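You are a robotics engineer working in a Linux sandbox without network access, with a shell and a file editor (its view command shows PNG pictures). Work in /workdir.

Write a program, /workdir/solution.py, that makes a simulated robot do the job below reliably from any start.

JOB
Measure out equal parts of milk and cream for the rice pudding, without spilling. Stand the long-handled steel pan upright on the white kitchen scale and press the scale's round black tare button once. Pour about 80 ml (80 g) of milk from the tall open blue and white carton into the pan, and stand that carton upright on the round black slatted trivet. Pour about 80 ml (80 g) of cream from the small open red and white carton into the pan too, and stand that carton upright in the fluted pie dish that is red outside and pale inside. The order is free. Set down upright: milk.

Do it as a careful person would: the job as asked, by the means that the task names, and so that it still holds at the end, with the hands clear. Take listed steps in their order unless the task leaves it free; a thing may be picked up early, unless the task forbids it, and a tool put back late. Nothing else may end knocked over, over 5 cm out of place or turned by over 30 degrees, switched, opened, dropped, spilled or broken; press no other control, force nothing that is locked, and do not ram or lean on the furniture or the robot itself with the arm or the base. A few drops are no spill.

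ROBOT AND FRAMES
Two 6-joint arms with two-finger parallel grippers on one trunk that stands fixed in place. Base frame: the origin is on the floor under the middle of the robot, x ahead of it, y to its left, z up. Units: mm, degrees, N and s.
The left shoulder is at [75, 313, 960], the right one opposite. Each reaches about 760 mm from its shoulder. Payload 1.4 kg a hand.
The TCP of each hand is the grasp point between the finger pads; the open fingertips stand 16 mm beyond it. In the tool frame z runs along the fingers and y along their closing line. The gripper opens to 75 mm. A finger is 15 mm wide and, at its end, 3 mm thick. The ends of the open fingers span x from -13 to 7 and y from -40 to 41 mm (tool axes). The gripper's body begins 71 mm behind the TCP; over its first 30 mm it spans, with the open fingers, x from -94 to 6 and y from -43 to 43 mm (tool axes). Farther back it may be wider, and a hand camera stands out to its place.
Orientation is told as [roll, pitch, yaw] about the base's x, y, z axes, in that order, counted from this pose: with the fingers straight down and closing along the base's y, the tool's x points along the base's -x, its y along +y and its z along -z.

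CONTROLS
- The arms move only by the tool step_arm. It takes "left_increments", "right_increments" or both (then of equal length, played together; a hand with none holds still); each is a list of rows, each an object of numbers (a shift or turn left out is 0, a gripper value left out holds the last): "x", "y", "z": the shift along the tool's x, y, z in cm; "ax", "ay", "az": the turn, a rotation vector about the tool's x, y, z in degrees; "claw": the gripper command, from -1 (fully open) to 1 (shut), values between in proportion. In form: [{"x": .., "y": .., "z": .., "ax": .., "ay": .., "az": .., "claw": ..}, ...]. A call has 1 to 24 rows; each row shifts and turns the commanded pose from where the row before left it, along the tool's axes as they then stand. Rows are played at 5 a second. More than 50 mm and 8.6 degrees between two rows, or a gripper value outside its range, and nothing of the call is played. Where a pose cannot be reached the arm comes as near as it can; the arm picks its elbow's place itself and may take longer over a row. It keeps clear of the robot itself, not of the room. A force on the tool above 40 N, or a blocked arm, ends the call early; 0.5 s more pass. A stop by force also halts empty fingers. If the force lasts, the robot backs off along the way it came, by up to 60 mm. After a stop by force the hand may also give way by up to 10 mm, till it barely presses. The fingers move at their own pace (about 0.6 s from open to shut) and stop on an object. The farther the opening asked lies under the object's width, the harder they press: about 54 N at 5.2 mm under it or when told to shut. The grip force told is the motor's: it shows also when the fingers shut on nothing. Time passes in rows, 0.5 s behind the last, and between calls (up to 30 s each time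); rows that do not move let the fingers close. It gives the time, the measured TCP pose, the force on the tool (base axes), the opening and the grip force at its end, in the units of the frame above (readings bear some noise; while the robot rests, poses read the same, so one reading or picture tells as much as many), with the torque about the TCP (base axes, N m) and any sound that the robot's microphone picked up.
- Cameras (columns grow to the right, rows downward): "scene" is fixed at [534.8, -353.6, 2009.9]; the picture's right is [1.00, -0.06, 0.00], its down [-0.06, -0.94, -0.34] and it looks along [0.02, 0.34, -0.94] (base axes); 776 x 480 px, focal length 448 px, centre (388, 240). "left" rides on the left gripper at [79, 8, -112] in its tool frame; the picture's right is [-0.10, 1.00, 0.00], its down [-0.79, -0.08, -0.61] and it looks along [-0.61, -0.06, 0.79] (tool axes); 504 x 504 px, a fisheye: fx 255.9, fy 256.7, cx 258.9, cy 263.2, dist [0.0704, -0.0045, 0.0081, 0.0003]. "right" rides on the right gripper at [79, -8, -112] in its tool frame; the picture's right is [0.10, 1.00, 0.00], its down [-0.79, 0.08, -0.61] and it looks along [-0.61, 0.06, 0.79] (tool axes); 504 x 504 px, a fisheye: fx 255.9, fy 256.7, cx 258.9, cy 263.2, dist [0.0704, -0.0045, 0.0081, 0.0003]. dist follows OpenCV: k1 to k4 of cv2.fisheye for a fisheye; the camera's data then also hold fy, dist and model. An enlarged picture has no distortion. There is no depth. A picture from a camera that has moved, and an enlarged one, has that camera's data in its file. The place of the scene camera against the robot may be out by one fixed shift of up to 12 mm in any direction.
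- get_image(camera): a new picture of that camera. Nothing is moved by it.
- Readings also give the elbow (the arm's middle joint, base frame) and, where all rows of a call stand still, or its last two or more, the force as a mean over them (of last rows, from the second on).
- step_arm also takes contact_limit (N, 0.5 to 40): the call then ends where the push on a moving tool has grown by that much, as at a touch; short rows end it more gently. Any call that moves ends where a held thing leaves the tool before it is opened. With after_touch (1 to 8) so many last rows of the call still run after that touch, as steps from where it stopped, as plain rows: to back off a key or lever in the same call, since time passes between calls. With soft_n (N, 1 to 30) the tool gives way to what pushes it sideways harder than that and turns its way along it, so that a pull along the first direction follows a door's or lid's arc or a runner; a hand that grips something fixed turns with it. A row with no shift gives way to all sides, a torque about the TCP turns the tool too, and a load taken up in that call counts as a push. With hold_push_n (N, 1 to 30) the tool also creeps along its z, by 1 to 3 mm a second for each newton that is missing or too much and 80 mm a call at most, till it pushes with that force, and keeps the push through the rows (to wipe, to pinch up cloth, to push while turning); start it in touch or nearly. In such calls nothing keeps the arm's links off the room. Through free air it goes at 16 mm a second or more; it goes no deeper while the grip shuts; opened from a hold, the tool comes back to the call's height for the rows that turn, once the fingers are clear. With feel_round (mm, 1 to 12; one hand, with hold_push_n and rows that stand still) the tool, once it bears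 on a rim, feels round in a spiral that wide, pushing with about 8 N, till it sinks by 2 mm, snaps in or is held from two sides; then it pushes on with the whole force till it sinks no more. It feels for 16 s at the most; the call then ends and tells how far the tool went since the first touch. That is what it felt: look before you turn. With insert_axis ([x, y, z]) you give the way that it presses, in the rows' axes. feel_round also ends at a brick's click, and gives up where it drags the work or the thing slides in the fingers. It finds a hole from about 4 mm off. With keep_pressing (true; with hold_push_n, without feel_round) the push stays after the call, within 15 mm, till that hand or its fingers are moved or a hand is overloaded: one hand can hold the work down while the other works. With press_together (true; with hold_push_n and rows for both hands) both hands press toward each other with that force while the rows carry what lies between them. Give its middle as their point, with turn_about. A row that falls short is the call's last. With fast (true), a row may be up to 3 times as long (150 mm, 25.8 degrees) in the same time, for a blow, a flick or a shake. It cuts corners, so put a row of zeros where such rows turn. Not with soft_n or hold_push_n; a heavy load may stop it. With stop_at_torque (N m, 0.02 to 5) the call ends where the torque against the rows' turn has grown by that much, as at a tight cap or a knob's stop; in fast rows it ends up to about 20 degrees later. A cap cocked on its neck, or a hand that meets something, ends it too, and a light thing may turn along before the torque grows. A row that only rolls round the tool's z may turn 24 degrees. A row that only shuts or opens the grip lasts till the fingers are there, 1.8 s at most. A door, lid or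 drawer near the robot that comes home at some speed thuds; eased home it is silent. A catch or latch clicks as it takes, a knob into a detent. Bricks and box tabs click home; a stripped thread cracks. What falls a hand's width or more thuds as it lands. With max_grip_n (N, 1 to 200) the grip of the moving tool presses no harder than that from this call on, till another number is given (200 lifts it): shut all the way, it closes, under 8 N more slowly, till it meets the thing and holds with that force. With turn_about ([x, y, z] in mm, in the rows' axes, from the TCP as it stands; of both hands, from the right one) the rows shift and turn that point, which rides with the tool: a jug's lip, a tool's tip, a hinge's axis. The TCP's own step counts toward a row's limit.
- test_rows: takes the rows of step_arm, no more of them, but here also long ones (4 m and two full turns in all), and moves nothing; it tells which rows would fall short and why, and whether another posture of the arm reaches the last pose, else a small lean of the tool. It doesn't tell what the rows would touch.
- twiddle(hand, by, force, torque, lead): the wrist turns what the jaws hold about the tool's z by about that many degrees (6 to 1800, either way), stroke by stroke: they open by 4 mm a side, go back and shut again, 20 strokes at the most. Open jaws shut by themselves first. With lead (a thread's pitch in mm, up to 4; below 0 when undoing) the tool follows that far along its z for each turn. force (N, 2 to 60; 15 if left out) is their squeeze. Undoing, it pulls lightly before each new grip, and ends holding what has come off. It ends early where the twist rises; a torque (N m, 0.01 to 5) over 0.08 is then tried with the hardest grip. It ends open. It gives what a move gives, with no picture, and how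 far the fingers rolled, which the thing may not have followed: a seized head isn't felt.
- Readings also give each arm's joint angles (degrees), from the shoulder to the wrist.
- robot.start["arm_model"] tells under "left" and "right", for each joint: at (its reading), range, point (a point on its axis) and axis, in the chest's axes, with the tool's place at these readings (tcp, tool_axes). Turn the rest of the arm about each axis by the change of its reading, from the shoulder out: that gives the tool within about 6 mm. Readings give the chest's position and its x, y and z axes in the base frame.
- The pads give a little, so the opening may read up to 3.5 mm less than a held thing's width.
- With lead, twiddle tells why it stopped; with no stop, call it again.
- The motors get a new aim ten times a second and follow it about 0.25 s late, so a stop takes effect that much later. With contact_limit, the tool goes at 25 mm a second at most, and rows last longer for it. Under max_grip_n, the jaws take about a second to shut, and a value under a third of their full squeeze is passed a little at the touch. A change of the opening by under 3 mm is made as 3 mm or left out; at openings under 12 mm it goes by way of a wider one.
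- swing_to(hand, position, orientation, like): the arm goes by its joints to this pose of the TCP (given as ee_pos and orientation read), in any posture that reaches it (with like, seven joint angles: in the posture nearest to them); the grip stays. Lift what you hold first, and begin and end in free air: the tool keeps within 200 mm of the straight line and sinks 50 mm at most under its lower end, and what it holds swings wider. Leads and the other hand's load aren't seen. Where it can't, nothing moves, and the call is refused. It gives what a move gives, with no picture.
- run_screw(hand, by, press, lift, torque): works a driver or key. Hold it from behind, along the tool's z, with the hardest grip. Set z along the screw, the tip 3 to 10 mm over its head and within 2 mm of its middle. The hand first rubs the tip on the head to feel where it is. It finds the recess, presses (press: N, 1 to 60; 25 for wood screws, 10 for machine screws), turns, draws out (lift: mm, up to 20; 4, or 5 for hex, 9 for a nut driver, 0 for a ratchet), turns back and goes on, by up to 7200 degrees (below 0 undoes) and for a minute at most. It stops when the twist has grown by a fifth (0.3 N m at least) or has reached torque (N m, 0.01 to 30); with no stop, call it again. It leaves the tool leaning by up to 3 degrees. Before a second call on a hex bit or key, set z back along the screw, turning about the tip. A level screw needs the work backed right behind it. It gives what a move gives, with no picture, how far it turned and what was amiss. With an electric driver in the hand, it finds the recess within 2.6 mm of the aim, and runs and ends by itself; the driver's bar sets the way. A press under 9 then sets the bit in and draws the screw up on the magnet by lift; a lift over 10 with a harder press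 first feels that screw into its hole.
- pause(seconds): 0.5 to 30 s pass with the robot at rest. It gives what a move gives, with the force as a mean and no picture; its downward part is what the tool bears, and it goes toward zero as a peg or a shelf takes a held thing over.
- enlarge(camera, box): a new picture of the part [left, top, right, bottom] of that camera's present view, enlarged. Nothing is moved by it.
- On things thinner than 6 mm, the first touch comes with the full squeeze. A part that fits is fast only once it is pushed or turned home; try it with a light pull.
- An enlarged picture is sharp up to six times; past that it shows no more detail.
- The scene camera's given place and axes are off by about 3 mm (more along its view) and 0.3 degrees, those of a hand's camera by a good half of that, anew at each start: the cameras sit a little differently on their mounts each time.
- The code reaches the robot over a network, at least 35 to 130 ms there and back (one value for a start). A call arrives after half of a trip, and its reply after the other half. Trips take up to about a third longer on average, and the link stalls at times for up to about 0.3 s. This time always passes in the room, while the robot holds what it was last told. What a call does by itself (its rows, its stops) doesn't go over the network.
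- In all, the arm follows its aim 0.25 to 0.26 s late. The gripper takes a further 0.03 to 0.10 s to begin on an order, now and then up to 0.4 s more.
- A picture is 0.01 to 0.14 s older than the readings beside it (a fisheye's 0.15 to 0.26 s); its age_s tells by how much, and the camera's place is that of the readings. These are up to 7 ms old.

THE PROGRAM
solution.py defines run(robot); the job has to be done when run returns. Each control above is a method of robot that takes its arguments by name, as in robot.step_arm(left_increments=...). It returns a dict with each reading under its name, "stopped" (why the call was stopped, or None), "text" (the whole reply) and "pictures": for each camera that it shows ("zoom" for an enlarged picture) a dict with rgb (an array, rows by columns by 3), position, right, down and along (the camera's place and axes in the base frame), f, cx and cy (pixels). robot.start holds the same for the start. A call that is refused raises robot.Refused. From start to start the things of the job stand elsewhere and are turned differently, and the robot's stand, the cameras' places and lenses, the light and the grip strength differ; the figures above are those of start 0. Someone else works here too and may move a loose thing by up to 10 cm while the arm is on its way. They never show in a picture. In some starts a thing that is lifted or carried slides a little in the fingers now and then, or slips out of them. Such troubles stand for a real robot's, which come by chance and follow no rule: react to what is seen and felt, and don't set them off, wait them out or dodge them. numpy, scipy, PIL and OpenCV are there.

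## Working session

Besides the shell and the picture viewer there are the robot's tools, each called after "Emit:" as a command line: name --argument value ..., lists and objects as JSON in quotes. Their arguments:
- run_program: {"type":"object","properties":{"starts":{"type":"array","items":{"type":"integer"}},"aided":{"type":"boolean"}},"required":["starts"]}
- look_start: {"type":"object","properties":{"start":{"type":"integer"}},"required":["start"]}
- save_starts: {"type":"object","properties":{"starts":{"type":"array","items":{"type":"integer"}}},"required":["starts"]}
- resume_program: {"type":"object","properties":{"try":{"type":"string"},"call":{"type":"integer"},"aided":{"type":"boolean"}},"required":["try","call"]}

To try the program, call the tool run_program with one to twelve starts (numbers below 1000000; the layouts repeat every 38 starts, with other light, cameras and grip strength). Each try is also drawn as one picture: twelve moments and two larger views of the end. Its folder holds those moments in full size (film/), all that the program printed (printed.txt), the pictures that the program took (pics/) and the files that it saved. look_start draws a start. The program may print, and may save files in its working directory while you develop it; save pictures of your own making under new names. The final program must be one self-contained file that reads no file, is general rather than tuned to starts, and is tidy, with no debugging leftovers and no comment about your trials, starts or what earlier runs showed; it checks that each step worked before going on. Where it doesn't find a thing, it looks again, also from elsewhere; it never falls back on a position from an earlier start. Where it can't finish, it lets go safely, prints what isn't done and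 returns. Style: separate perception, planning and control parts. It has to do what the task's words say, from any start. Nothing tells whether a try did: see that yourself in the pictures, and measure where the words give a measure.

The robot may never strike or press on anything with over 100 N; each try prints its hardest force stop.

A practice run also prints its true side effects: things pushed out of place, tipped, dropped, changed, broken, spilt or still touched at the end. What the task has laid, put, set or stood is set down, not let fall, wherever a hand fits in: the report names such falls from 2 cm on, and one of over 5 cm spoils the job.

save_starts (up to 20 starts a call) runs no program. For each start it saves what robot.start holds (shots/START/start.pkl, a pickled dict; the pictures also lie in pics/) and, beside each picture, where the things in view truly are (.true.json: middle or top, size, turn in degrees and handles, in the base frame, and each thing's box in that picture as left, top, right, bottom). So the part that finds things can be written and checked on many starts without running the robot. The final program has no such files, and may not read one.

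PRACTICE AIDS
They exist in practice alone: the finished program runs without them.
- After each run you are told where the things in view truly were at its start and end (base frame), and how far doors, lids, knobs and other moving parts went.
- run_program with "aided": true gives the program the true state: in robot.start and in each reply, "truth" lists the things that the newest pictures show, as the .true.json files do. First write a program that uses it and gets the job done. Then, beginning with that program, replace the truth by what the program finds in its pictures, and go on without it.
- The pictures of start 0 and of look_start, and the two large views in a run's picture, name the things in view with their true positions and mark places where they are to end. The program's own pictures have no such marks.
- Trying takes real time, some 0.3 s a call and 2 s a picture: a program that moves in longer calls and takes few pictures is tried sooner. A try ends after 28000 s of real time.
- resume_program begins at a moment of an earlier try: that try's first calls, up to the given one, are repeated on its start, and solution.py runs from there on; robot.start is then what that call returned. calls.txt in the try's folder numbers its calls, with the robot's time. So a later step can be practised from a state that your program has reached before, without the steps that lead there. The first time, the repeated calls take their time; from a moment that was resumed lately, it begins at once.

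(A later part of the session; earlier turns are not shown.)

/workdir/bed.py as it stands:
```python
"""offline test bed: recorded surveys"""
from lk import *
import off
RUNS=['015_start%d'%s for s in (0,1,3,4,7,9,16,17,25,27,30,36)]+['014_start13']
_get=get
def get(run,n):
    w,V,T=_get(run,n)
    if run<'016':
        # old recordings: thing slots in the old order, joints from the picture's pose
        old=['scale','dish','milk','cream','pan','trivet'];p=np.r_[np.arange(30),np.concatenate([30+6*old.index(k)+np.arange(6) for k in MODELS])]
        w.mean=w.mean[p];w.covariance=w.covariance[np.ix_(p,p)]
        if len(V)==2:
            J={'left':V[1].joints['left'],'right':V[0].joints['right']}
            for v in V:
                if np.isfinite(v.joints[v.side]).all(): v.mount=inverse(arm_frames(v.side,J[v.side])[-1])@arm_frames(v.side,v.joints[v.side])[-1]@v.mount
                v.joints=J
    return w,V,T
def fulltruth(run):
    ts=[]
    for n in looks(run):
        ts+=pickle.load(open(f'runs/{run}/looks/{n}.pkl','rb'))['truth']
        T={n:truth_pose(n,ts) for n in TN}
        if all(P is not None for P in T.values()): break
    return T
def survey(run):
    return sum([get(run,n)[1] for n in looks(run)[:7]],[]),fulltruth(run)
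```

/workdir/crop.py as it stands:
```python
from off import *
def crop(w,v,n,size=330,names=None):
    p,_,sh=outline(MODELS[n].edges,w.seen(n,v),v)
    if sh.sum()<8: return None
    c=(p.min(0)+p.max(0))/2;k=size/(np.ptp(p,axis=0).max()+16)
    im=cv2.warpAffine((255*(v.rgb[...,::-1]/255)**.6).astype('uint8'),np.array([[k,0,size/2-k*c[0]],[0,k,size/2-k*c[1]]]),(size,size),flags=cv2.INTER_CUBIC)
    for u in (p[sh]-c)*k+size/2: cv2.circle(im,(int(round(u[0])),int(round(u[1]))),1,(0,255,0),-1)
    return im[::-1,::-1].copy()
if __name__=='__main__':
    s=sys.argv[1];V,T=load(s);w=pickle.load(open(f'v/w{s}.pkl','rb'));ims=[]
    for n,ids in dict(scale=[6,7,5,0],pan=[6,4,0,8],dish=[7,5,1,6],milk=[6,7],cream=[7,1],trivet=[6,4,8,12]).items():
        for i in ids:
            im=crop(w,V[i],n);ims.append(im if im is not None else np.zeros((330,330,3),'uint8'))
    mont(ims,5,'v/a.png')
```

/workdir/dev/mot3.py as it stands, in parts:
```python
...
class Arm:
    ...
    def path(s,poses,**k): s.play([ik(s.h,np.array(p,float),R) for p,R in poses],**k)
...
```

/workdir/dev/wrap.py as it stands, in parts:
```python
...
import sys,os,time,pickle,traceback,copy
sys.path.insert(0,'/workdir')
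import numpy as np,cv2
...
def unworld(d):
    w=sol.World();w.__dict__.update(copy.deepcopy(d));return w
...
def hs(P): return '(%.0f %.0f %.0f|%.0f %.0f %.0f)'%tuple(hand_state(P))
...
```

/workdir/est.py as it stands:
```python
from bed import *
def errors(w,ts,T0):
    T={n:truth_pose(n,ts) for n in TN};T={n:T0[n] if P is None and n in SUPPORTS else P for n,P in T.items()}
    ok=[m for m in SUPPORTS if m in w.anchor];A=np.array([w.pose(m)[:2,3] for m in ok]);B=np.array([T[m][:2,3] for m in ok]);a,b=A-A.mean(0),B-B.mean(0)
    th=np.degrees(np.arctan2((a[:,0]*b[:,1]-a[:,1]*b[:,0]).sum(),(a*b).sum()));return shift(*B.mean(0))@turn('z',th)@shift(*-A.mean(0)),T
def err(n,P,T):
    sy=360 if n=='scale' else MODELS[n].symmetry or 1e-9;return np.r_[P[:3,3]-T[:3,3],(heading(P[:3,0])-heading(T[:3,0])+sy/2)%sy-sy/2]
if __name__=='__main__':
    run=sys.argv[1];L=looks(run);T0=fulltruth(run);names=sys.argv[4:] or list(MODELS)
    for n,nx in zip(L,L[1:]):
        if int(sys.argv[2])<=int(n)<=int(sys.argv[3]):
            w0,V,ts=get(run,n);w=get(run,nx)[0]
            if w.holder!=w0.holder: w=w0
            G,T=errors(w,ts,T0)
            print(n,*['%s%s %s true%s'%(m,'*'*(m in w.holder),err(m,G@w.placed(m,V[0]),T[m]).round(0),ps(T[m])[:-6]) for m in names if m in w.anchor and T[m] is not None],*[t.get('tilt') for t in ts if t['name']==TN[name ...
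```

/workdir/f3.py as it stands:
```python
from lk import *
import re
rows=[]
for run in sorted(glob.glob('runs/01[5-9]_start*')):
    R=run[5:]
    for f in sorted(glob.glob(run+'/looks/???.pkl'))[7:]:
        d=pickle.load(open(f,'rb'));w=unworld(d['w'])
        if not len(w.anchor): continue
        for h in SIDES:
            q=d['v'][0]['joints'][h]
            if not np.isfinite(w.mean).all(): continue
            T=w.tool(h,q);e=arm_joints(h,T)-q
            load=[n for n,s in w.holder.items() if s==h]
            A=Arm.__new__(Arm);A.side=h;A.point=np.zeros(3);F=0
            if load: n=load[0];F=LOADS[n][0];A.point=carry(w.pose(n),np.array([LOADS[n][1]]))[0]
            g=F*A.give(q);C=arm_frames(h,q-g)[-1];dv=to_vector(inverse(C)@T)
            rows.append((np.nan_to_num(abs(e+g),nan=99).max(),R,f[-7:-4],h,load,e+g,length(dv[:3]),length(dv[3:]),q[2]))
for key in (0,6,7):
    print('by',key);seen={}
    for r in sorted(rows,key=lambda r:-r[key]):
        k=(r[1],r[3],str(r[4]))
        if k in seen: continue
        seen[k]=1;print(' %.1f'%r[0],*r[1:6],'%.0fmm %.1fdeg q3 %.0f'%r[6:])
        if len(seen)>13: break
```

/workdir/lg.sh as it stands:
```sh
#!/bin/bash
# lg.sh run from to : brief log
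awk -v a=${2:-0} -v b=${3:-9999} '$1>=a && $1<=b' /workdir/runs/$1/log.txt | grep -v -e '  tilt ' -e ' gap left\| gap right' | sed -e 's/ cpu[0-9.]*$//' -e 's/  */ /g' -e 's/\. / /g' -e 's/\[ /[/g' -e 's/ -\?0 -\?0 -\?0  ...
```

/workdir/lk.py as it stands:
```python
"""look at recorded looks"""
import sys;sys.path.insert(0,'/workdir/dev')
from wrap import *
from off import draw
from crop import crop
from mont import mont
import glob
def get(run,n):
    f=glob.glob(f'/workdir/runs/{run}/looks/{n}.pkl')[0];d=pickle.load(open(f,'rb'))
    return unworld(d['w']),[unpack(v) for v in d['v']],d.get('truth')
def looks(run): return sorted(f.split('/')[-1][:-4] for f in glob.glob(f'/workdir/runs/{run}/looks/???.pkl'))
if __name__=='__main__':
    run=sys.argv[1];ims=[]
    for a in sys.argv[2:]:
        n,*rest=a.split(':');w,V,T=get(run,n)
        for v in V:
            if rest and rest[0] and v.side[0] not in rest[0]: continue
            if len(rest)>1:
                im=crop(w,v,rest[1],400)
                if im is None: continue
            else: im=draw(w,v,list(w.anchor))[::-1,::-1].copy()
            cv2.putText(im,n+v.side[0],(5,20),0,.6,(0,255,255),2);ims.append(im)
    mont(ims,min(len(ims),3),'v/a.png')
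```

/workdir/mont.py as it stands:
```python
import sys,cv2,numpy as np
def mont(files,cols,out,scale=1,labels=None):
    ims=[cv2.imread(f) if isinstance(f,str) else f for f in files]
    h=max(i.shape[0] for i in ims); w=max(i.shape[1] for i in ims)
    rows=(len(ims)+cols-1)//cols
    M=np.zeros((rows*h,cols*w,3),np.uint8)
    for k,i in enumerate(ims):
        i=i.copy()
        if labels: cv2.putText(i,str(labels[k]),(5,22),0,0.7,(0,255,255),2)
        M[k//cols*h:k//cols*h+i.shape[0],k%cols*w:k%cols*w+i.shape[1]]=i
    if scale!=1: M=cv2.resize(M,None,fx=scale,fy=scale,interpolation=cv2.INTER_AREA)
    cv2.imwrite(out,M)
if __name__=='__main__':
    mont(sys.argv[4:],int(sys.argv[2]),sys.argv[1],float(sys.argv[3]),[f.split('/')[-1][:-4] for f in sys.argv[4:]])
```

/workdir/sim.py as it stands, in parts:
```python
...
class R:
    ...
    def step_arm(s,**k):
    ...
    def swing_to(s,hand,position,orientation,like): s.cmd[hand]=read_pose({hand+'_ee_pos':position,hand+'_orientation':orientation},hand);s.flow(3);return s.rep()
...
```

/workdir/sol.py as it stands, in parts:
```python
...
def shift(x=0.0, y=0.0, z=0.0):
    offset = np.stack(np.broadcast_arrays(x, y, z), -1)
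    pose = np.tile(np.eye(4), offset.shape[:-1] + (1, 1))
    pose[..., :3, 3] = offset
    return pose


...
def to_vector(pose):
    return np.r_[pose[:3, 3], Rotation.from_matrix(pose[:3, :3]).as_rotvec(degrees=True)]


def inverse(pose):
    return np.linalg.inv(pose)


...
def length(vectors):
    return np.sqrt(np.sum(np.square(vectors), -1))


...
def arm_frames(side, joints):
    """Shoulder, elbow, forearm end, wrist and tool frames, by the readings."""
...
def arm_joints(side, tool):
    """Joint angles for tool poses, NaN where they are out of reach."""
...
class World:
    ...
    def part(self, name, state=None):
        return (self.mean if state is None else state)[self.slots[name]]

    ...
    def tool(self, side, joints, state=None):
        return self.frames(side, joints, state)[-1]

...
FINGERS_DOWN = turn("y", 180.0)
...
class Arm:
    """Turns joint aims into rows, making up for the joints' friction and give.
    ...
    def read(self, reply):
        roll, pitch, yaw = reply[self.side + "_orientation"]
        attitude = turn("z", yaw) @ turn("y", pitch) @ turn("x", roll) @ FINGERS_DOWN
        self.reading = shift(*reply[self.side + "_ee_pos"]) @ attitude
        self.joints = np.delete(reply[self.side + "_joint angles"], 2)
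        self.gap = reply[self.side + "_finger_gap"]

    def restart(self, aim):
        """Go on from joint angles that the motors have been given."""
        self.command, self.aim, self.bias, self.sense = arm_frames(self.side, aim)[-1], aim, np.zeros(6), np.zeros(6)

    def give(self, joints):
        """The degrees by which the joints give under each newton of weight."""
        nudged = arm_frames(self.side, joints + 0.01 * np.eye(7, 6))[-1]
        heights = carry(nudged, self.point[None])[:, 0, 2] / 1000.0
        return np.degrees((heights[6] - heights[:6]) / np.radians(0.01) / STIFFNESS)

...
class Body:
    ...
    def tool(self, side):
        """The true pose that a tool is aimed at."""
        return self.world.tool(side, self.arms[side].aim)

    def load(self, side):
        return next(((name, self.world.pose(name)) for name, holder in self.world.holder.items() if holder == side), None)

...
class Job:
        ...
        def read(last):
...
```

```bash
cd /workdir; cat > dev/blk.py <<'E'
import sys,pickle;sys.path.insert(0,'/workdir')
from sol import *
np.set_printoptions(precision=1,suppress=True,linewidth=200)
def run(robot):
    f=open('log.txt','w')
    def log(*a): print(*a,file=f,flush=True)
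    h='left';d=pickle.load(open('/workdir/runs/019_start0/looks/081s.pkl','rb'))
    A=Arm(h,robot.start);A.claw=1.0;A.force=4.0;A.point=d['arms'][h].point
    def show(tag,r):
        A.read(r);d=to_vector(inverse(A.reading)@A.command)
        log(tag,'t%.1f'%r['time'],A.reading[:3,3],'d %.1f a %.1f'%(length(d[:3]),length(d[3:])),arm_joints(h,A.command)-A.joints,np.array(r['left_wrist_force']),r['stopped'])
    def sync(aim):
        q=aim-A.force*A.give(aim);tool=arm_frames(h,q)[-1]
        att=Rotation.from_matrix((tool@FINGERS_DOWN)[:3,:3]).as_euler("xyz",degrees=True)
        r=robot.swing_to(hand=h,position=tool[:3,3].tolist(),orientation=att.tolist(),like=np.insert(q,2,0.0).tolist())
        A.restart(aim);A.command=tool;show('sync',r);log('   ',r['text'][:150].replace('\n',' / '),'...',r['text'][-250:].replace('\n',' / '))
    show('start',robot.start)
    sync(A.joints)
    def move(tag,v,n):
        T=arm_frames(h,A.aim)[-1];aim0=A.aim
        rows=[x for k in range(1,n+1) for x in A.rows(arm_joints(h,shift(*np.array(v)*k/n)@T))]
        r=robot.step_arm(left_increments=rows+[{}]);show(tag+str(v)+'/%d'%n,r)
        if r['stopped']:
            log('   ',r['text'][-400:].replace('\n',' / '));sync(A.aim)
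    for k in range(4): move('up',(0,0,5),1)
    move('up',(0,0,20),4)
    move('dn',(0,0,-20),4)
    move('up',(0,0,15),1)
    move('dn',(0,0,-15),1)
    move('up',(0,0,30),1)
    move('dn',(0,0,-30),1)
    move('x',(-25,0,0),1)
    move('x',(25,0,0),1)
    move('y',(0,-25,0),5)
    move('up',(0,0,30),6)
E
```

```text
(no output)
```

Emit:
resume_program --try "019_start0" --call 78 --aided true

```text
start 0: the program ran to its end; ended at 134 s after 17 calls; force stops 0; side effects: milk pan is still touched; picture: runs/022_start0/film.png
truly, at the start (base frame, mm): milk pan middle [488.0, 326.0, 949.0], turned 90.0 degrees; kitchen scale pan top [588.0, -20.0, 918.0], turned -90.0 degrees; kitchen scale tare button middle [484.0, -75.0, 919.0], slid to -0.0 (shut 0.0, open 2.0); milk carton middle [633.0, 146.0, 1016.0], turned -35.0 degrees; trivet middle [616.0, 330.0, 909.0], turned -90.0 degrees; heavy cream carton middle [537.0, -383.0, 966.0], turned 95.0 degrees; pie dish middle [739.0, -264.0, 922.0], turned -93.0 degrees; lid middle [450.0, 650.0, 905.0], turned -90.0 degrees; lid middle [450.0, 750.0, 905.0], turned -90.0 degrees; dish cupboard drawer middle [596.0, -276.0, 779.0], slid to -0.0 (shut 0.0, open 465.0); salt shaker middle [666.0, 606.0, 935.0], turned -90.0 degrees; cinnamon sugar jar middle [694.0, 470.0, 981.0], turned -90.0 degrees; kitchen scale middle [570.0, -20.0, 909.0], turned -90.0 degrees; left pantry cupboard door middle [401.0, 648.0, 510.0], turned to 0.0 degrees (shut 0.0, open 108.0); slow cooker dial middle [703.0, 350.0, 943.0], turned to 0.0 degrees (shut 0.0, open 180.0); mixing bowl middle [711.0, 726.0, 974.0], turned -90.0 degrees
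truly, at the end (base frame, mm): milk pan middle [668.0, -49.0, 1049.0], turned -1.0 degrees; kitchen scale pan top [588.0, -20.0, 918.0], turned -90.0 degrees; kitchen scale tare button middle [484.0, -75.0, 919.0], slid to -0.0 (shut 0.0, open 2.0); milk carton middle [633.0, 146.0, 1016.0], turned -35.0 degrees; trivet middle [616.0, 331.0, 909.0], turned -90.0 degrees; heavy cream carton middle [537.0, -383.0, 966.0], turned 95.0 degrees; pie dish middle [739.0, -264.0, 922.0], turned -93.0 degrees; kitchen scale middle [570.0, -20.0, 909.0], turned -90.0 degrees; dish cupboard drawer middle [596.0, -276.0, 779.0], slid to -0.0 (shut 0.0, open 465.0)
truly, parts that move: kitchen scale tare button slides from 0 (shut) to 2 (open) mm: -0 at the start, -0 to -0 on the way, -0 at the end; dish cupboard drawer slides from 0 (shut) to 465 (open) mm: -0 at the start, -0 to -0 on the way, -0 at the end; left pantry cupboard door turns from 0 (shut) to 108 (open) degrees: 0 at the start, 0 to 0 on the way, 0 at the end; slow cooker dial turns from 0 (shut) to 180 (open) degrees: 0 at the start, 0 to 0 on the way, 0 at the end
```

```bash
cd /workdir; cut -c1-420 runs/022_start0/log.txt
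```

```text
start t113.6 [ 521.1  -36.9 1041.6] d 0.9 a 0.1 [ 0.  0.  0. -0.  0.  0.] [-6.1  3.  -6.1] None
sync t114.4 [ 522.4  -37.4 1044. ] d 45.1 a 9.4 [ 0.  -1.8 -1.3 -5.  -0.3 -2. ] [ 6.1 -3.9 -1.3] None
    time: 114.4 / left_ee_pos: [522.4, -37.4, 1044.0] / left_orientation: [36.2, -53.2, -111.9] / left_wrist_force: [6.1, -3.9, -1.3] / left_ft_torque: [0.04, 0.3 ... 1] / right_finger_gap: 75.0 / right_grasp_force: 0.0 / right_joint angles: [9.8, -17.2, 0.0, 75.2, 80.2, 89.9, -0.7] / right_elbow: [2.9, -309.9, 1212.0] / chest position: [0.1, 0.1, 959.9] / chest axes: [[1.0, 0.0, -0.0001], [0.0, 1.0, 0.0], [0.0001, 0
up(0, 0, 5)/1 t115.3 [ 522.3  -38.3 1049.1] d 41.8 a 8.8 [-0.1 -1.2 -1.6 -4.7 -0.4 -2. ] [-5.1  2.3 -6.1] None
up(0, 0, 5)/1 t116.3 [ 522.5  -38.5 1054.2] d 41.5 a 8.6 [-0.1 -1.  -2.1 -4.2 -0.4 -2. ] [-1.3  0.7 -5.8] None
up(0, 0, 5)/1 t117.3 [ 523.3  -38.2 1059.5] d 40.9 a 8.5 [-0.1 -1.1 -1.9 -4.2 -0.3 -2. ] [-5.6  2.3 -5.5] None
up(0, 0, 5)/1 t118.2 [ 523.1  -38.1 1064.5] d 40.8 a 8.4 [-0.1 -1.  -2.  -4.2 -0.3 -2. ] [-7.   3.7 -7.1] None
up(0, 0, 20)/4 t119.9 [ 523.4  -38.  1085.7] d 39.0 a 8.2 [-0.  -1.  -1.9 -4.  -0.3 -2. ] [-6.1  2.8 -7.1] None
dn(0, 0, -20)/4 t121.5 [ 524.6  -38.9 1060.1] d 51.3 a 10.2 [-0.1 -3.4  0.1 -5.7 -0.4 -2. ] [ 7.1 -4.2 -1.2] None
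up(0, 0, 15)/1 t122.4 [ 524.8  -38.7 1087.1] d 32.6 a 7.7 [-0.  -1.3 -0.4 -4.8 -0.3 -2. ] [-6.1  2.9 -5.5] None
dn(0, 0, -15)/1 t123.9 [ 511.2  -32.4 1032.3] d 81.7 a 17.5 [ -0.1  -4.4  -0.6 -10.4  -0.4  -3.6] [-0.2 -0.1 -1.9] stopped in row 2 (left hand): the arm was blocked; the commanded pose is now the measured one
    .0 / right_grasp_force: 0.0 / right_joint angles: [9.8, -17.2, 0.0, 75.2, 80.2, 89.9, -0.7] / right_elbow: [2.9, -309.9, 1212.0] / left joints allow a turn about the tool's z of: [70.0, -170.0] / chest position: [0.1, 0.1, 959.9] / chest axes: [[1.0, 0.0, -0.0001], [0.0, 1.0, 0.0], [0.0001, 0.0, 1.0]] / stops so far: 1 / stopped in row 2 (left hand): the arm was blocked; the commanded pose is now the measured one
sync t124.7 [ 525.4  -38.3 1054. ] d 53.8 a 10.0 [ 0.  -2.9 -1.3 -4.6 -0.5 -1.9] [10.  -4.7 -0.5] None
    time: 124.7 / left_ee_pos: [525.4, -38.3, 1054.0] / left_orientation: [35.1, -52.9, -110.9] / left_wrist_force: [10.0, -4.7, -0.5] / left_ft_torque: [0.02, 0. ... gap: 75.0 / right_grasp_force: 0.0 / right_joint angles: [9.8, -17.2, 0.0, 75.2, 80.2, 89.9, -0.7] / right_elbow: [2.9, -309.9, 1212.0] / chest position: [0.1, 0.1, 959.9] / chest axes: [[1.0, 0.0, -0.0001], [0.0, 1.0, 0.0], [0.0001, 0.0, 1.0]] / stops 
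up(0, 0, 30)/1 t125.6 [ 523.5  -36.9 1101.1] d 33.7 a 7.6 [ 0.  -0.6 -1.6 -4.2 -0.4 -1.8] [-5.8  2.6 -6.6] None
dn(0, 0, -30)/1 t127.1 [ 509.9  -30.4 1028.1] d 86.3 a 18.1 [ -0.1  -4.2  -1.4 -10.3  -0.6  -3.4] [ 0.2 -0.8 -2. ] stopped in row 2 (left hand): the arm was blocked; the commanded pose is now the measured one
    .0 / right_grasp_force: 0.1 / right_joint angles: [9.8, -17.2, 0.0, 75.2, 80.2, 89.9, -0.7] / right_elbow: [2.9, -309.9, 1212.0] / left joints allow a turn about the tool's z of: [70.0, -170.0] / chest position: [0.1, 0.1, 959.9] / chest axes: [[1.0, 0.0, -0.0001], [0.0, 1.0, 0.0], [0.0001, 0.0, 1.0]] / stops so far: 2 / stopped in row 2 (left hand): the arm was blocked; the commanded pose is now the measured one
sync t127.9 [ 525.3  -38.3 1050.5] d 57.3 a 10.4 [-0.1 -3.1 -1.5 -4.6 -0.7 -1.9] [ 4.1 -2.5 -5.4] None
    time: 127.9 / left_ee_pos: [525.3, -38.3, 1050.5] / left_orientation: [34.5, -52.7, -110.3] / left_wrist_force: [4.1, -2.5, -5.4] / left_ft_torque: [-0.05, 0. ... finger_gap: 75.0 / right_grasp_force: 0.0 / right_joint angles: [9.8, -17.2, 0.0, 75.2, 80.2, 89.9, -0.7] / right_elbow: [2.9, -309.9, 1212.0] / chest position: [0.0, 0.1, 959.9] / chest axes: [[1.0, 0.0, 0.0], [0.0, 1.0, 0.0], [0.0, 0.0, 1.0]] / stops 
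x(-25, 0, 0)/1 t128.8 [ 496.6  -36.8 1064.2] d 46.8 a 9.5 [ 0.1 -2.1 -1.  -5.5 -0.1 -1.5] [ 5.8 -2.7 -0.5] None
x(25, 0, 0)/1 t129.8 [ 524.   -38.3 1065.7] d 39.7 a 7.9 [-0.3 -0.7 -2.6 -3.3 -0.9 -2.1] [-7.1  2.5 -7.6] None
y(0, -25, 0)/5 t131.5 [ 523.4  -62.3 1066.4] d 39.8 a 8.0 [ 0.2 -1.1 -1.4 -4.8 -0.  -1.1] [-3.6  2.1 -5.4] None
up(0, 0, 30)/6 t133.5 [ 524.   -61.9 1097.4] d 37.8 a 7.8 [ 0.2 -1.2 -1.2 -4.8  0.1 -1.1] [-5.6  3.6 -7.9] None
```

```bash
cd /workdir; sed -i "s/            g=F\*A.give(q);/            if not np.isfinite(A.point).all(): continue\n            g=F*A.give(q);/" f3.py; python f3.py 2>&1 | tail -48; grep -c . /dev/null; grep -l 'was blocked' runs/*/log.txt
```

```text
numpy/linalg/_linalg.py:2431: RuntimeWarning: invalid value encountered in det
  r = _umath_linalg.det(a, signature=signature)
Traceback (most recent call last):
  File "/workdir/f3.py", line 17, in <module>
    g=F*A.give(q);C=arm_frames(h,q-g)[-1];dv=to_vector(inverse(C)@T)
                                             ~~~~~~~~~^^^^^^^^^^^^^^
  File "/workdir/sol.py", line 80, in to_vector
    return np.r_[pose[:3, 3], Rotation.from_matrix(pose[:3, :3]).as_rotvec(degrees=True)]
                              ~~~~~~~~~~~~~~~~~~~~^^^^^^^^^^^^^^
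  File "scipy/spatial/transform/_rotation.pyx", line 1159, in scipy.spatial.transform._rotation.Rotation.from_matrix
numpy.linalg.LinAlgError: SVD did not converge
0
runs/015_start0/log.txt
runs/019_start0/log.txt
runs/019_start30/log.txt
runs/022_start0/log.txt
```

```bash
cd /workdir; sed -i "s/            g=F\*A.give(q);/            if not np.isfinite(T).all() or not np.isfinite(q).all(): print('nan',f,q);continue\n            g=F*A.give(q);/" f3.py; python f3.py 2>&1 | tail -52; grep -B3 -A1 'was blocked' runs/015_start0/log.txt | cut -c1-200 | head -30
```

```text
nan runs/015_start27/looks/088.pkl [ 76.4   nan   nan   nan 157.3  56.4]
by 0
 99.0 015_start30 097 left [] [ 0.1  nan  nan  nan  0.3 -1.7] 15mm 1.8deg q3 31
 99.0 015_start7 091 left [] [-0.5  nan  nan  nan -1.3 -0.5] 18mm 3.8deg q3 23
 18.5 019_start30 597 right ['cream'] [  0.7  -8.8  18.5 -13.    2.9   0.4] 7mm 4.0deg q3 25
 15.0 019_start0 091 left ['pan'] [-0.7  8.  -5.8 15.  -2.   2.4] 82mm 18.8deg q3 68
 14.9 015_start30 139 right [] [  1.1  -8.3  14.9 -13.3   2.7   1.4] 18mm 6.9deg q3 28
 14.1 015_start0 099 left ['pan'] [-0.6  6.7 -3.9 14.1 -0.6  2.3] 75mm 18.9deg q3 69
 12.6 015_start30 082 left ['pan'] [  0.    9.6 -12.6  10.6  -0.2  -0.1] 49mm 7.5deg q3 41
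 11.9 018_start11 449 right ['cream'] [ 0.  -5.9 11.9 -1.2  1.1 -0.7] 36mm 4.9deg q3 45
 10.9 019_start0 205 left ['milk'] [ 0.1  5.5 -4.3 10.9 -1.1  1.2] 65mm 12.7deg q3 109
 10.8 019_start46 453 right ['cream'] [-0.  -5.  10.8 -5.6  1.3  2.7] 11mm 3.1deg q3 32
 10.2 019_start0 127 left [] [-0.7  6.6 -8.2 10.2 -1.6  0.5] 33mm 9.1deg q3 59
 9.6 019_start30 093 left [] [ 0.1  5.3 -9.6  4.1  0.2 -1.7] 11mm 1.8deg q3 42
 9.5 019_start7 092 left ['pan'] [-0.5  3.4 -0.6  9.5 -1.5  1.3] 69mm 12.9deg q3 50
 9.4 019_start53 078 right ['pan'] [ 0.2  1.1  1.6  9.4  0.3 -1.3] 57mm 11.7deg q3 121
by 6
 10.9 015_start0 084 left ['pan'] [-1.8  4.7 -0.5 10.9 -3.5  2. ] 83mm 15.6deg q3 102
 15.0 019_start0 091 left ['pan'] [-0.7  8.  -5.8 15.  -2.   2.4] 82mm 18.8deg q3 68
 9.3 019_start7 086 left ['pan'] [-0.5  3.4 -0.5  9.3 -1.8  1.6] 69mm 12.9deg q3 52
 10.6 019_start0 227 left ['milk'] [ 0.1  5.6 -3.8 10.6 -1.2  1. ] 67mm 12.9deg q3 105
 8.8 015_start17 089 left ['pan'] [0.  1.8 2.  8.8 1.8 0.9] 66mm 13.3deg q3 84
 8.4 015_start3 078 left ['pan'] [-0.4  3.3  0.   8.4 -2.9  0.5] 64mm 12.1deg q3 84
 8.8 018_start27 151 left ['pan'] [-0.4  3.7 -0.3  8.8 -2.  -3.4] 64mm 13.0deg q3 85
 8.8 019_start53 058 right ['pan'] [ 0.2  1.7  1.9  8.8  0.7 -1. ] 64mm 12.0deg q3 80
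 8.2 019_start16 084 left ['pan'] [-0.6  3.9 -0.3  8.2  0.8 -4.5] 62mm 10.7deg q3 83
 8.6 015_start7 081 left ['pan'] [-0.4  4.6 -3.3  8.6 -2.3  1. ] 59mm 9.9deg q3 44
 6.7 015_start25 083 left ['pan'] [ 0.4 -0.9  6.7  3.6 -0.3 -0.2] 58mm 9.3deg q3 47
 5.3 018_start11 059 right ['pan'] [ 2.2 -1.   5.3  4.7  3.1  1.6] 57mm 9.7deg q3 79
 6.6 015_start16 074 left ['pan'] [-1.5  3.   0.7  6.6 -0.9 -5.3] 55mm 12.0deg q3 117
 5.2 019_start52 088 left ['pan'] [1.3 0.6 3.5 5.2 2.  4.4] 55mm 12.2deg q3 70
by 7
 14.1 015_start0 099 left ['pan'] [-0.6  6.7 -3.9 14.1 -0.6  2.3] 75mm 18.9deg q3 69
 15.0 019_start0 091 left ['pan'] [-0.7  8.  -5.8 15.  -2.   2.4] 82mm 18.8deg q3 68
 8.8 015_start17 089 left ['pan'] [0.  1.8 2.  8.8 1.8 0.9] 66mm 13.3deg q3 84
 8.8 018_start27 151 left ['pan'] [-0.4  3.7 -0.3  8.8 -2.  -3.4] 64mm 13.0deg q3 85
 10.6 019_start0 227 left ['milk'] [ 0.1  5.6 -3.8 10.6 -1.2  1. ] 67mm 12.9deg q3 105
 9.5 019_start7 092 left ['pan'] [-0.5  3.4 -0.6  9.5 -1.5  1.3] 69mm 12.9deg q3 50
 4.9 015_start9 077 left ['pan'] [0.5 2.2 0.7 4.8 2.9 4.9] 42mm 12.3deg q3 50
 5.2 019_start52 088 left ['pan'] [1.3 0.6 3.5 5.2 2.  4.4] 55mm 12.2deg q3 70
 8.4 015_start3 084 left ['pan'] [-0.4  3.3  0.   8.4 -2.7  0.4] 64mm 12.1deg q3 86
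 6.6 015_start16 074 left ['pan'] [-1.5  3.   0.7  6.6 -0.9 -5.3] 55mm 12.0deg q3 117
 8.9 019_start53 066 right ['pan'] [ 0.2  1.7  1.8  8.9  0.8 -0.9] 63mm 12.0deg q3 71
 7.2 015_start4 092 right ['pan'] [ 0.6  1.1  1.3  7.2  0.8 -2.9] 45mm 12.0deg q3 104
 6.0 018_start27 241 left ['milk'] [-0.1  2.5 -0.4  6.  -1.  -5.2] 37mm 11.9deg q3 131
 5.2 019_start16 074 left ['pan'] [-1.4  2.6  1.   5.  -1.6 -5.2] 46mm 11.5deg q3 106
 84 119.1   look  sca 19:67 dis 56:112 mil 27:44/52 cre 49:99 pan 100:72/44/49/28/47/67/40/53/65/59  Dpan[-0.6  1.2 -3.4  0.5  0.8 -1.3] Dl[-1.3 -0.2 -1.7] held[450 -94 947|63 l0.9] F4.7 gap6.2 true t
 88 125.6   look  sca 58:89 dis 56:95 mil 12:36 cre 49:101 pan 109:89  Dpan[-2.6 -2.2 -1.2 -0.2  1.3 -1.1] held[491 -98 950|38 l2.1] F4.7 gap6.2 true tilt 2 cpu0.5
 92 129.6   look  sca 135:97 dis 56:112 mil 18:28 cre 49:98 pan 83:104  held[583 -25 955|33 l1.1] F4.7 gap6.2 true tilt 0 cpu0.5
 95 133.9 STOPPED stopped in row 2 (left hand): the arm was blocked; the commanded pose is now the measured one time: 133.9
left_ee_pos: [512.9, -26.4, 1019.0]
--
right_ee_pos: [302.0, -258.2, 1184.8]
right_orientation: [-0.5, -41.9, 10.7]
right_wrist_force: [-0.
 95 133.9 !!! Setback a move was stopped: stopped in row 2 (left hand): the arm was blocked; the commanded pose is now the measured one
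 95 133.9 PARK right
```

```bash
cd /workdir; W=250 ./lg.sh 019_start30 60 100 | grep -v ' look' ; W=250 ./lg.sh 019_start30 335 392; grep '  tilt' runs/019_start30/log.txt | awk '$1>375 && $1<392';  W=250 ./lg.sh 019_start30 490 665 | grep -v weigh | cut -c1-150; python est.py 019_start30 360 412 cream
```

```text
 63 92.5 trim left off [0.4 1.8 1.4] bias [-0.2 -0.2 -0.5 -0 0 -0.3] F3.9
 66 93.6 PARK right
 66 93.6 LEAVE pan scale [693 -15 918|7 l0.1]
 66 93.6 route left (634 197 1005|35 22 11) (529 -115 1016|3 22 12) (650 -58 1012|-45 22 13)
 81 117.9 trim left off [-1 1.2 -6.3] bias [-0.2 0.5 -0.2 -0.1 0 -0.1] F3.8
 87 124.3 bear left off [1.6 1.4 -1.4] F-0.3
 93 130.8 TARE
 93 130.8 PARK left
 93 130.8 route left (649 -54 1042|-46 22 12) (315 257 1191|-10 47 2)
335 360.2 look dis 70:104 mil 41:110 cre 81:86 sca 95:94 pan 92:113 tri 34:108 Dtri[0.6 -2.3 -0]
338 364.9 trim right off [0.6 0.2 -1.6] bias [-0 -0.4 0.1 0.1 -0.5 -0 ] F0.0
341 366.1 look dis 66:98 mil 41:108 cre 82:76/77/77/53 sca 85:96 pan 85:111 tri 34:100 
344 370.2 trim right off [0.1 0.3 -0.7] bias [-0 -0.2 0.1 0 -0.1 0 ] F0.0
347 371.3 look dis 67:99 mil 41:109 cre 82:90 sca 85:96 pan 84:111 tri 33:95 
354 379.8 bear right off [1.2 0.2 1.2] F1.8
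358 385.0 trim right off [-0.4 -0.1 0.5] bias [-0 -0.5 0.2 -0 -0.2 0 ] F1.6
361 386.1 look PRI 0:100 dis 68:104 mil 41:106 sca 75:107 pan 73:120 tri 33:122 held[530 -204 944|52 l0.8] F1.6 gap53.0 true tilt 1
361 386.1 POUR cream [96 15 52.] 109.0
361 386.1 route left (312 258 1194|-10 46 2) (508 133 1177|-60 30 0)
365 391.5 look PRI 0:100 dis 73:108 mil 0:0 sca 109:110 pan 113:125 tri 0:0 Dl[0.4 -1.2 -2.8] held[531 -204 946|52 l0.6] F1.6 gap53.0 true tilt 1
366 391.5 weigh 84
366 391.5 route right (529 -201 1039|-38 12 -0) (705 -159 1047|21 12 0)
370 398.6 look PRI 0:100 dis 82:96 mil 27:80/96/59/42/42/42/42 sca 109:109 pan 166:110 tri 0:0 Ddis[2.3 0.3 -0] Dmil[-6.4 6.8 0 0 0 7.6] Dsca[1.3 2.6 0.1 -0 -0 0.3] Dpan[2.2 0.3 -0 -0 0 0.3] Dr[0.6 -0 -2.4] held[707 -157 954|111 l0.3] F1.6 gap53.0 tr
373 406.7 trim right off [0.3 2 -12.7] bias [-0 0.4 -0.6 0.5 -0.1 0 ] F1.6
377 408.9 look PRI 0:100 dis 47:84 mil 14:14 sca 120:104 pan 179:94 tri 18:54 Ddis[1.9 2.5 -0 -0 -0 -0.1] Dsca[1.8 2.1 0.1 0 0 -0.6] Dpan[1.6 2 -0] Dl[1.2 1.1 -0.3] Dr[-0.1 -1.4 -4.6] held[708 -155 981|121 l48.9] F1.6 gap53.0 true tilt 49
379 410.6 weigh 84
381 411.8 weigh 84
383 412.8 weigh 84
385 413.7 weigh 84
387 414.8 weigh 145
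388 414.8 weigh 100
390 416.0 weigh 84
391 416.0 weigh 84
391 416.0 !!! Setback the scale's display cannot be read
379 410.6     tilt 48.0 g 0 rate 0.0 step 3.50
381 411.8     tilt 51.5 g 0 rate 0.0 step 3.35
383 412.8     tilt 54.8 g 0 rate 0.0 step 3.09
385 413.7     tilt 57.9 g 0 rate 0.0 step 2.85
388 414.8     tilt 60.8 g 16 rate 10.2 step -0.01
491 536.8 look PRI 0:100 dis 85:113 mil 133:106 sca 90:97 pan 97:105 tri 88:45/59/47/44/33/29 held[534 -179 939|117 l0.5] F2.3 gap53.0 true tilt 1
491 536.8 route left (602 389 1079|-12 42 -0) (602 326 1079|12 42 0)
495 541.4 look PRI 0:100 dis 67:109 mil 130:103 sca 77:96 pan 67:107 tri 85:54/56/51/51/40/34/22 held[533 -179 939|117 l0.5] F2.3 gap53.0 true tilt 1
495 541.4 route left (602 327 1078|12 42 0) (531 357 1084|0 55 0)
499 547.6 look PRI 0:100 dis 82:112 mil 132:104 sca 104:99 pan 100:111 tri 79:59/63/54/49/45/50/25 held[533 -178 939|117 l0.5] F2.3 gap53.0 true tilt 
499 547.6 route left (531 357 1084|-0 55 -0) (525 373 1066|-11 54 -0)
503 554.1 look PRI 0:100 dis 97:110 mil 124:108 sca 121:96 pan 84:98 tri 74:66/67/52/36/46 held[533 -178 939|117 l0.5] F2.3 gap53.0 true tilt 1
503 554.1 route left (525 373 1066|-11 54 -0) (489 280 1066|0 54 0)
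507 561.8 look PRI 0:100 dis 98:110 mil 95:101 sca 133:99 pan 89:106 tri 71:79/79/65/45/34 Dtri[-0.5 -3.3 0.1] held[533 -178 938|117 l0.5] F2.3 gap53.
507 561.8 route left (489 281 1066|0 54 0) (495 251 1066|24 54 0)
511 569.6 look PRI 0:100 dis 67:111 mil 119:99 sca 95:99 pan 93:124 tri 73:64/70/67/53 held[533 -178 938|117 l0.5] F2.3 gap53.0 true tilt 1
511 569.6 route left (495 251 1066|24 54 -0) (379 -79 1149|-48 42 0)
515 577.2 look PRI 0:100 dis 96:107 mil 138:105 sca 132:101 pan 99:105 tri 73:77/79/55/55/52/44 Dl[-0.1 0.4 -1.7] held[533 -177 938|117 l0.5] F2.3 gap
519 582.1 look PRI 0:100 dis 104:106 mil 59:92 sca 125:104 pan 113:122 tri 30:108 Dl[-0.3 -0.5 -1.5] held[533 -177 938|117 l0.5] F2.3 gap53.0 true til
519 582.1 found tri 230:71/48/34/70/73/48/33/35
519 582.1 PARK left
519 582.1 route left (379 -79 1147|-48 42 0) (314 257 1191|-10 47 2)
523 589.4 look PRI 0:100 dis 102:107 mil 108:105 sca 119:99 pan 90:110 tri 48:88 Dl[0.2 -1.2 1.2] held[533 -177 938|117 l0.6] F2.3 gap53.0 true tilt 1
527 593.8 look PRI 0:100 dis 101:108 mil 104:101 sca 111:95 pan 79:103 tri 61:68/76/68/50/60/54/29 Dl[0.9 0.1 1.3] held[533 -177 937|117 l0.6] F2.3 ga
527 593.8 LEAVE cream counter [531 -181 900|60 l0.0]
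527 593.8 route right (530 -182 1047|27 7 0) (527 -178 1046|-30 7 0)
531 602.0 look PRI 0:100 dis 50:99 mil 42:107 sca 77:103 pan 94:99 tri 33:32/58/42/43 Dr[-0.8 -1.5 0.6] held[530 -182 944|60 l0.2] F2.3 gap53.0 true t
534 606.6 trim right off [-0.1 -1.3 5.2] bias [-0.2 -0.4 0.6 -0.2 -0.2 0 ] F2.4
537 607.7 look PRI 0:100 dis 48:92 mil 42:109 sca 86:101 pan 85:100 tri 33:48/61/39/42 held[532 -181 925|60 l0.8] F2.4 gap53.0 true tilt 1
540 613.2 bear right off [-0.3 -0.7 5.5] F-0.3
546 620.2 look dis 55:93 mil 43:111 cre 89:101 sca 98:101 pan 93:102 tri 33:47/61/44/52 Dcre[-0 2 0.1 0 -0 1.6]
546 620.2 TAKE cream
546 620.2 grip 20.2 right (0 4 100|-90 7 0)
546 620.2 PARK left
546 620.2 route right (462 -143 1011|-30 6 1) (444 -133 1012|-29 7 0)
550 623.6 look dis 53:98 mil 43:106 cre 89:89 sca 105:100 pan 102:98 tri 33:32/48/43/54 
553 628.4 trim right off [-0.5 0.3 2.3] bias [-0.2 -0.6 0.2 -0 -0.3 -0.1] F0.0
556 629.5 look dis 53:96 mil 43:109 cre 85:88 sca 97:98 pan 92:104 tri 33:38/47/43/56/33 
559 633.3 trim right off [-0.6 -2.3 -2.8] bias [-0.3 -0.1 0 0.1 0.2 -0.1] F0.0
562 634.5 look dis 53:95 mil 43:111 cre 84:85 sca 94:99 pan 92:101 tri 33:24/52/42/60/46 
569 643.2 bear right off [0.9 -2.2 -1.4] F1.8
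573 648.4 trim right off [0.1 1 2 ] bias [-0.1 -0.3 -0 -0 -0.4 0.1] F1.5
576 649.5 look PRI 0:100 dis 47:95 mil 43:107 sca 77:105 pan 91:103 tri 33:37/59/41/56 held[531 -179 949|61 l0.5] F1.5 gap53.0 true tilt 1
576 649.5 POUR cream [300 165 52.] 109.0
576 649.5 route left (314 257 1193|-10 47 2) (445 151 1219|-48 30 -0)
580 654.3 look PRI 0:100 dis 58:101 mil 0:0 sca 104:109 pan 117:111 tri 0:0 Dl[-0.1 -0.8 -1.8] held[532 -179 951|61 l0.6] F1.5 gap53.0 true tilt 1
581 654.3 route right (528 -179 1046|-29 7 -0) (578 58 1051|17 7 -0) (628 115 1049|15 7 0)
585 661.9 look PRI 0:100 dis 19:76 mil 85:106 sca 78:102 pan 98:107 tri 42:121 Dtri[1.7 -5.1 -0] held[579 59 956|107 l0.3] F1.5 gap53.0 true tilt 1
589 667.2 look PRI 0:100 dis 0:0 mil 95:99 sca 47:103 pan 76:116 tri 39:93 Dtri[2.8 2.7 -0 -0 0 -0.1] held[633 117 961|105 l1.0] F1.5 gap53.0 true til
592 674.2 trim right off [-0.1 0.8 -28.2] bias [-0.1 0.8 -1.2 0.5 -0.5 0.2] F1.0
597 677.5 look PRI 0:100 dis 45:78/96/101/93 mil 56:99 sca 66:63/70/21 pan 113:55/18/23/17/29/51/16 tri 16:34 Ddis[8.1 -13.6 0 0.1 0.1 -0 ] Dmil[2.2 -
665 726.2 trim right off [-0.3 0.5 1.4] bias [-0.1 -0.3 0.7 0.2 -0.2 -0.1] F1.3
361 cream* [-1. -3.  0.  1.] true[518 -203 944|52 1
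365 cream* [-1. -3.  1.  1.] true[518 -203 945|52 1
370 cream* [-1. -4.  1.  2.] true[692 -153 953|110 1
377 cream* [  9. -49.  26.   3.] true[681 -107 955|119 49
398 cream* [-6. -5.  1.  2.] true[692 -150 937|110 2
403 cream* [-5. -3.  1.  1.] true[696 -152 950|110 1
410 cream* [ 10. -44.  31.   2.] true[677 -109 940|120 50
```

```bash
cd /workdir; cat > f4.py <<'E'
from lk import *
R=sys.argv[1]
for n in sys.argv[2:]:
    d=pickle.load(open(f'runs/{R}/looks/{n}.pkl','rb'));w=unworld(d['w'])
    h='right';q=d['v'][0]['joints'][h];T=w.tool(h,q)
    print(n,q,hs(T),'read',hs(arm_frames(h,q)[-1]),w.part(h)[:9])
E
python f4.py 019_start30 370 377 383z 387z 388z 390z 403 410 589 597 640z 685 691; grep '  tilt' runs/019_start30/log.txt | awk '$1>592' | head -40; ls runs/019_start30/looks | awk '$1>"597" && $1<"668"' | tr '\n' ' '
```

```text
370 [ 9.2 42.6 64.8  1.1 76.8 -3.4] (703 -158 1051|21 12 -0) read (707 -159 1022|23 18 1) [  0.3   0.2  -0.9  -5.7   1.9   0.8 -16.9   0.6   3.1]
377 [ 24.3  59.3  29.5  29.4 104.6 -44.2] (700 -82 1050|7 21 -50) read (706 -87 1025|8 27 -52) [  0.3   0.4  -1.   -5.7   1.9   0.9 -16.8   0.6   2.9]
383z [ 25.7  64.2  20.3  32.2 108.4 -50. ] (703 -78 1053|4 20 -57) read (710 -81 1033|5 25 -59) [  0.2   0.8  -1.1  -5.2   1.9   0.7 -16.9   0.3   3.1]
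387z [ 26.5  60.7  28.2  26.4 111.1 -55.4] (701 -78 1059|2 18 -63) read (709 -81 1039|3 23 -65) [  0.2   0.8  -1.1  -5.2   1.9   0.7 -16.9   0.3   3.1]
388z [ 26.5  60.7  28.2  26.4 111.1 -55.4] (701 -78 1059|2 18 -63) read (709 -81 1039|3 23 -65) [  0.2   0.8  -1.1  -5.2   1.9   0.7 -16.9   0.3   3.1]
390z [ 26.6  63.1  25.9  29.  111.1 -55.4] (701 -77 1040|2 21 -64) read (709 -80 1020|3 26 -66) [  0.2   0.8  -1.1  -5.2   1.9   0.7 -16.9   0.3   3.1]
403 [ 9.3 44.2 62.4  2.3 77.2 -3. ] (709 -157 1045|21 12 0) read (711 -158 1019|23 18 1) [  0.3   0.7  -1.3  -5.6   1.8   0.7 -17.1   0.1   3.4]
410 [ 24.3  61.9  26.1  31.7 104.6 -44.1] (702 -81 1037|7 22 -50) read (707 -86 1013|8 29 -52) [  0.3   0.7  -1.3  -5.7   1.8   0.8 -17.    0.2   3.5]
589 [ 40.8  59.3  37.2   7.2 113.3   2.6] (630 115 1060|15 6 0) read (638 114 1030|17 13 -3) [ -0.1   0.5  -1.1  -6.1   1.8   0.8 -18.2  -0.7   3.2]
597 [27.2 64.4 24.6 27.9 89.6 47.8] (668 53 1031|26 20 48) read (670 51 1003|28 27 48) [ -0.1   0.7  -1.3  -6.2   1.8   0.8 -18.3  -0.8   3.2]
599 680.9     tilt 48.0 g 0 rate 0.0 step 3.50
601 681.8     tilt 51.5 g 0 rate 0.0 step 3.35
603 682.9     tilt 54.8 g 0 rate 0.0 step 3.09
605 683.8     tilt 57.9 g 0 rate 0.0 step 2.85
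607 684.8     tilt 60.8 g 0 rate 0.0 step 2.62
609 685.7     tilt 63.4 g 0 rate 0.0 step 2.41
611 686.6     tilt 65.8 g 0 rate 0.0 step 2.38
613 687.5     tilt 68.2 g 0 rate 0.0 step 2.38
615 688.5     tilt 70.6 g 0 rate 0.0 step 2.38
617 689.4     tilt 73.0 g 0 rate 0.0 step 2.38
619 690.3     tilt 75.3 g 0 rate 0.0 step 2.38
621 691.3     tilt 77.7 g 0 rate 0.0 step 2.38
623 692.2     tilt 80.1 g 0 rate 0.0 step 2.38
625 693.1     tilt 82.5 g 0 rate 0.0 step 2.38
627 694.1     tilt 84.8 g 0 rate 0.0 step 2.38
629 695.0     tilt 87.2 g -6 rate 0.0 step 1.85
631 695.9     tilt 89.1 g -2 rate 3.1 step 1.26
633 696.8     tilt 90.3 g 6 rate 7.2 step 0.49
635 697.7     tilt 90.8 g 15 rate 9.1 step 0.11
637 698.7     tilt 90.9 g 19 rate 5.5 step 0.80
639 699.6     tilt 91.7 g 23 rate 4.8 step 0.94
641 700.6     tilt 92.7 g 30 rate 6.3 step 0.65
643 701.5     tilt 93.3 g 36 rate 6.6 step 0.60
645 702.5     tilt 93.9 g 41 rate 5.5 step 0.81
647 703.4     tilt 94.7 g 47 rate 6.3 step 0.65
649 704.3     tilt 95.4 g 52 rate 5.8 step 0.75
651 705.5     tilt 96.1 g 58 rate 5.2 step 0.33
653 706.7     tilt 96.5 g 63 rate 4.5 step 0.03
655 707.6     tilt 96.5 g 67 rate 4.5 step -0.23
597.pkl 599z.pkl 601z.pkl 603z.pkl 605z.pkl 607z.pkl 609z.pkl 611z.pkl 613z.pkl 615z.pkl 617z.pkl 619z.pkl 621z.pkl 623z.pkl 625z.pkl 627z.pkl 629z.pkl 631z.pkl 633z.pkl 635z.pkl 637z.pkl 639z.pkl 641z.pkl 643z.pkl 645z.pkl 647z.pkl 649z.pkl 651z.pkl 653z.pkl 655z.pkl 657z.pkl 660z.pkl Traceback (most recent call last):
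  File "/workdir/f4.py", line 4, in <module>
    d=pickle.load(open(f'runs/{R}/looks/{n}.pkl','rb'));w=unworld(d['w'])
                  ~~~~^^^^^^^^^^^^^^^^^^^^^^^^^^^^^^^^
FileNotFoundError: [Errno 2] No such file or directory: 'runs/019_start30/looks/640z.pkl'
```

```bash
cd /workdir
W=200 ./lg.sh 019_start16 168 215; for r in runs/018_start{11,27} runs/019_start*; do echo $r $(grep -o 'PRI 0:[0-9]*' $r/log.txt | sed 's/PRI 0:100/+/; s/PRI 0:0/-/' | tr -d '\n'); done; cat chain.py
```

```text
169 227.2 look dis 59:95 mil 129:113 cre 57:118 sca 98:102 pan 127:91 tri 58:101 
176 236.3 bear left off [1.6 0.5 4.3] F2.0
180 241.7 trim left off [0.1 -0.5 0.8] bias [-0.1 -0.1 0.2 -0.3 -0 -0 ] F1.4
183 242.8 look PRI 0:0 dis 59:98 mil 79:85 cre 57:113 sca 83:102 pan 124:96 tri 22:96 Dmil[-0.1 1 -4.7 1.2 0 1.7] Dl[0.3 1.8 -2 ] held[621 235 938|74 l1.6] F1.4 gap66.2 true tilt 2
183 242.8 POUR milk [264 151.7 66 ] 130.0
183 242.8 route right (293 -253 1193|11 46 3) (523 -105 1134|59 30 0)
187 247.4 look PRI 0:100 dis 91:77/91/86 cre 24:111 sca 99:105 pan 140:91 tri 22:78/79/55/47 Ddis[1.8 3 -0] Dcre[1.3 -1.8 -0 0 0 0.8] Dl[0.1 1.9 -0.4] Dr[0.4 -1.4 -0.6] held[621 237 938|74 l1.7] F1.4 
191 252.4 look PRI 0:100 dis 41:80 cre 0:0 sca 89:105 pan 167:106 tri 21:87 held[621 238 938|74 l1.8] F1.4 gap66.2 true tilt 2
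192 252.4 weigh 0
192 252.4 route left (620 239 1058|-18 6 -0) (597 185 1074|-36 4 0)
197 257.5 look PRI 0:100 dis 41:73/70/34/34/34/34/34 cre 0:0 sca 72:106 pan 140:123 tri 18:77 Dmil[0 0.2 -4.2 -0.2 0 -0 ] held[597 184 937|56 l1.4] F1.4 gap65.9 true tilt 2
200 265.1 trim left off [-2.2 -1.4 -1.6] bias [-0.1 -0.5 0.5 -0.2 -0 -0.8] F1.8
203 266.2 look PRI 0:100 dis 47:79/74/29 cre 37:110 sca 138:103 pan 174:125 tri 25:66/59/62/30 Dcre[-2.1 0.4 0.1 -0 -0 1.7] held[606 253 979|45 l48.2] F1.8 gap65.9 true tilt 48
205 268.4 weigh 0
207 269.5 weigh 0
209 270.5 weigh 0
211 271.7 weigh 0
213 272.7 weigh 0
215 273.8 weigh 0
runs/018_start11 ++++++++++++++++
runs/018_start27 +++++++++++++++++
runs/019_start0 ++--+-----+++++++++
runs/019_start16 -++++++++++++++++++++++++++
runs/019_start30 ++++++++++++++++++++++++++++++++++++++++++++++
runs/019_start40 ++++-+++++++++++
runs/019_start43 +++++++++++++++
runs/019_start44 ++++++++++++++++++
runs/019_start46 +++++++++++++++++
runs/019_start48 +++++++++++++++++
runs/019_start50 +++++++++++++++++++++++
runs/019_start52
runs/019_start53 +++++++++++++++++
runs/019_start7 +++++++++++++++++
"""replay recorded looks through observe(); chain.py PART [runs]"""
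from est import *
import bed
cv2.setNumThreads(1)
F=[];al=sol.align
def al2(w,n,v): r=al(w,n,v);F.append((n,r));return r
sol.align=al2
def fs(n): return '/'.join('%d:%.0f'%(f.count,100*f.quality) for k,f in F if k==n)
def replay(run,E,Q,C,verbose=False):
    L=looks(run)[7:];T0=fulltruth(run);w=None;ev=[];prev=None
    for k in L:
        r,V,ts=get(run,k)
        if w is None: w=r.copy()
        else:
            ch=[n for n in r.anchor if r.holder.get(n)!=w.holder.get(n)]
            for n in ch: w.put(n,r.pose(n),r.holder.get(n))
            if any(n in r.holder for n in ch): ev=V;continue
        b=w.copy();F.clear();seen,gone=observe(w,ev,V);ev=V
        d=displaced(b,w)+gone
        G,T=errors(w,ts,T0)
        if d: print('ALARM',run,k,[(n,fs(n)) for n in d],flush=True)
        for n in w.anchor:
            f=[x for kk,x in F if kk==n]
            if f and f[0].count>=40:
                Q[n].append(f[0].quality);C[n,n in seen]+=1
                if verbose and n not in seen and f[0].count>60: print(' unseen',run,k,n,fs(n))
            if T[n] is not None and n in seen and lean(w.placed(n,V[0]))<10:
                e=err(n,G@w.placed(n,V[0]),T[n]);E[n+'*'*(n in w.holder)].append((length(e[:2]),abs(e[2]),abs(e[3]) if MODELS[n].symmetry else 0))
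if __name__=='__main__':
    from multiprocessing import Pool
    def one(run):
        E,Q,C=collections.defaultdict(list),collections.defaultdict(list),collections.Counter();replay(run,E,Q,C,os.environ.get('V'));return E,Q,C
    R=sys.argv[1:] or ['015_start%d'%s for s in (1,3,4,9,17,25,36)]+['018_start11']
    E,Q,C=collections.defaultdict(list),collections.defaultdict(list),collections.Counter()
    for e,q,c in Pool(2).map(one,R,1):
        for n in e: E[n]+=e[n]
        for n in q: Q[n]+=q[n]
        C+=c
    for n in sorted(E): print(n,'err50',np.percentile(E[n],50,0),'err90',np.percentile(E[n],90,0),'max',np.max(E[n],0),*(('q2/10/50',np.percentile(Q[n],[2,10,50])*100,'unseen',C[n,False],'of',len(Q[n])) if n in Q else ()))
```

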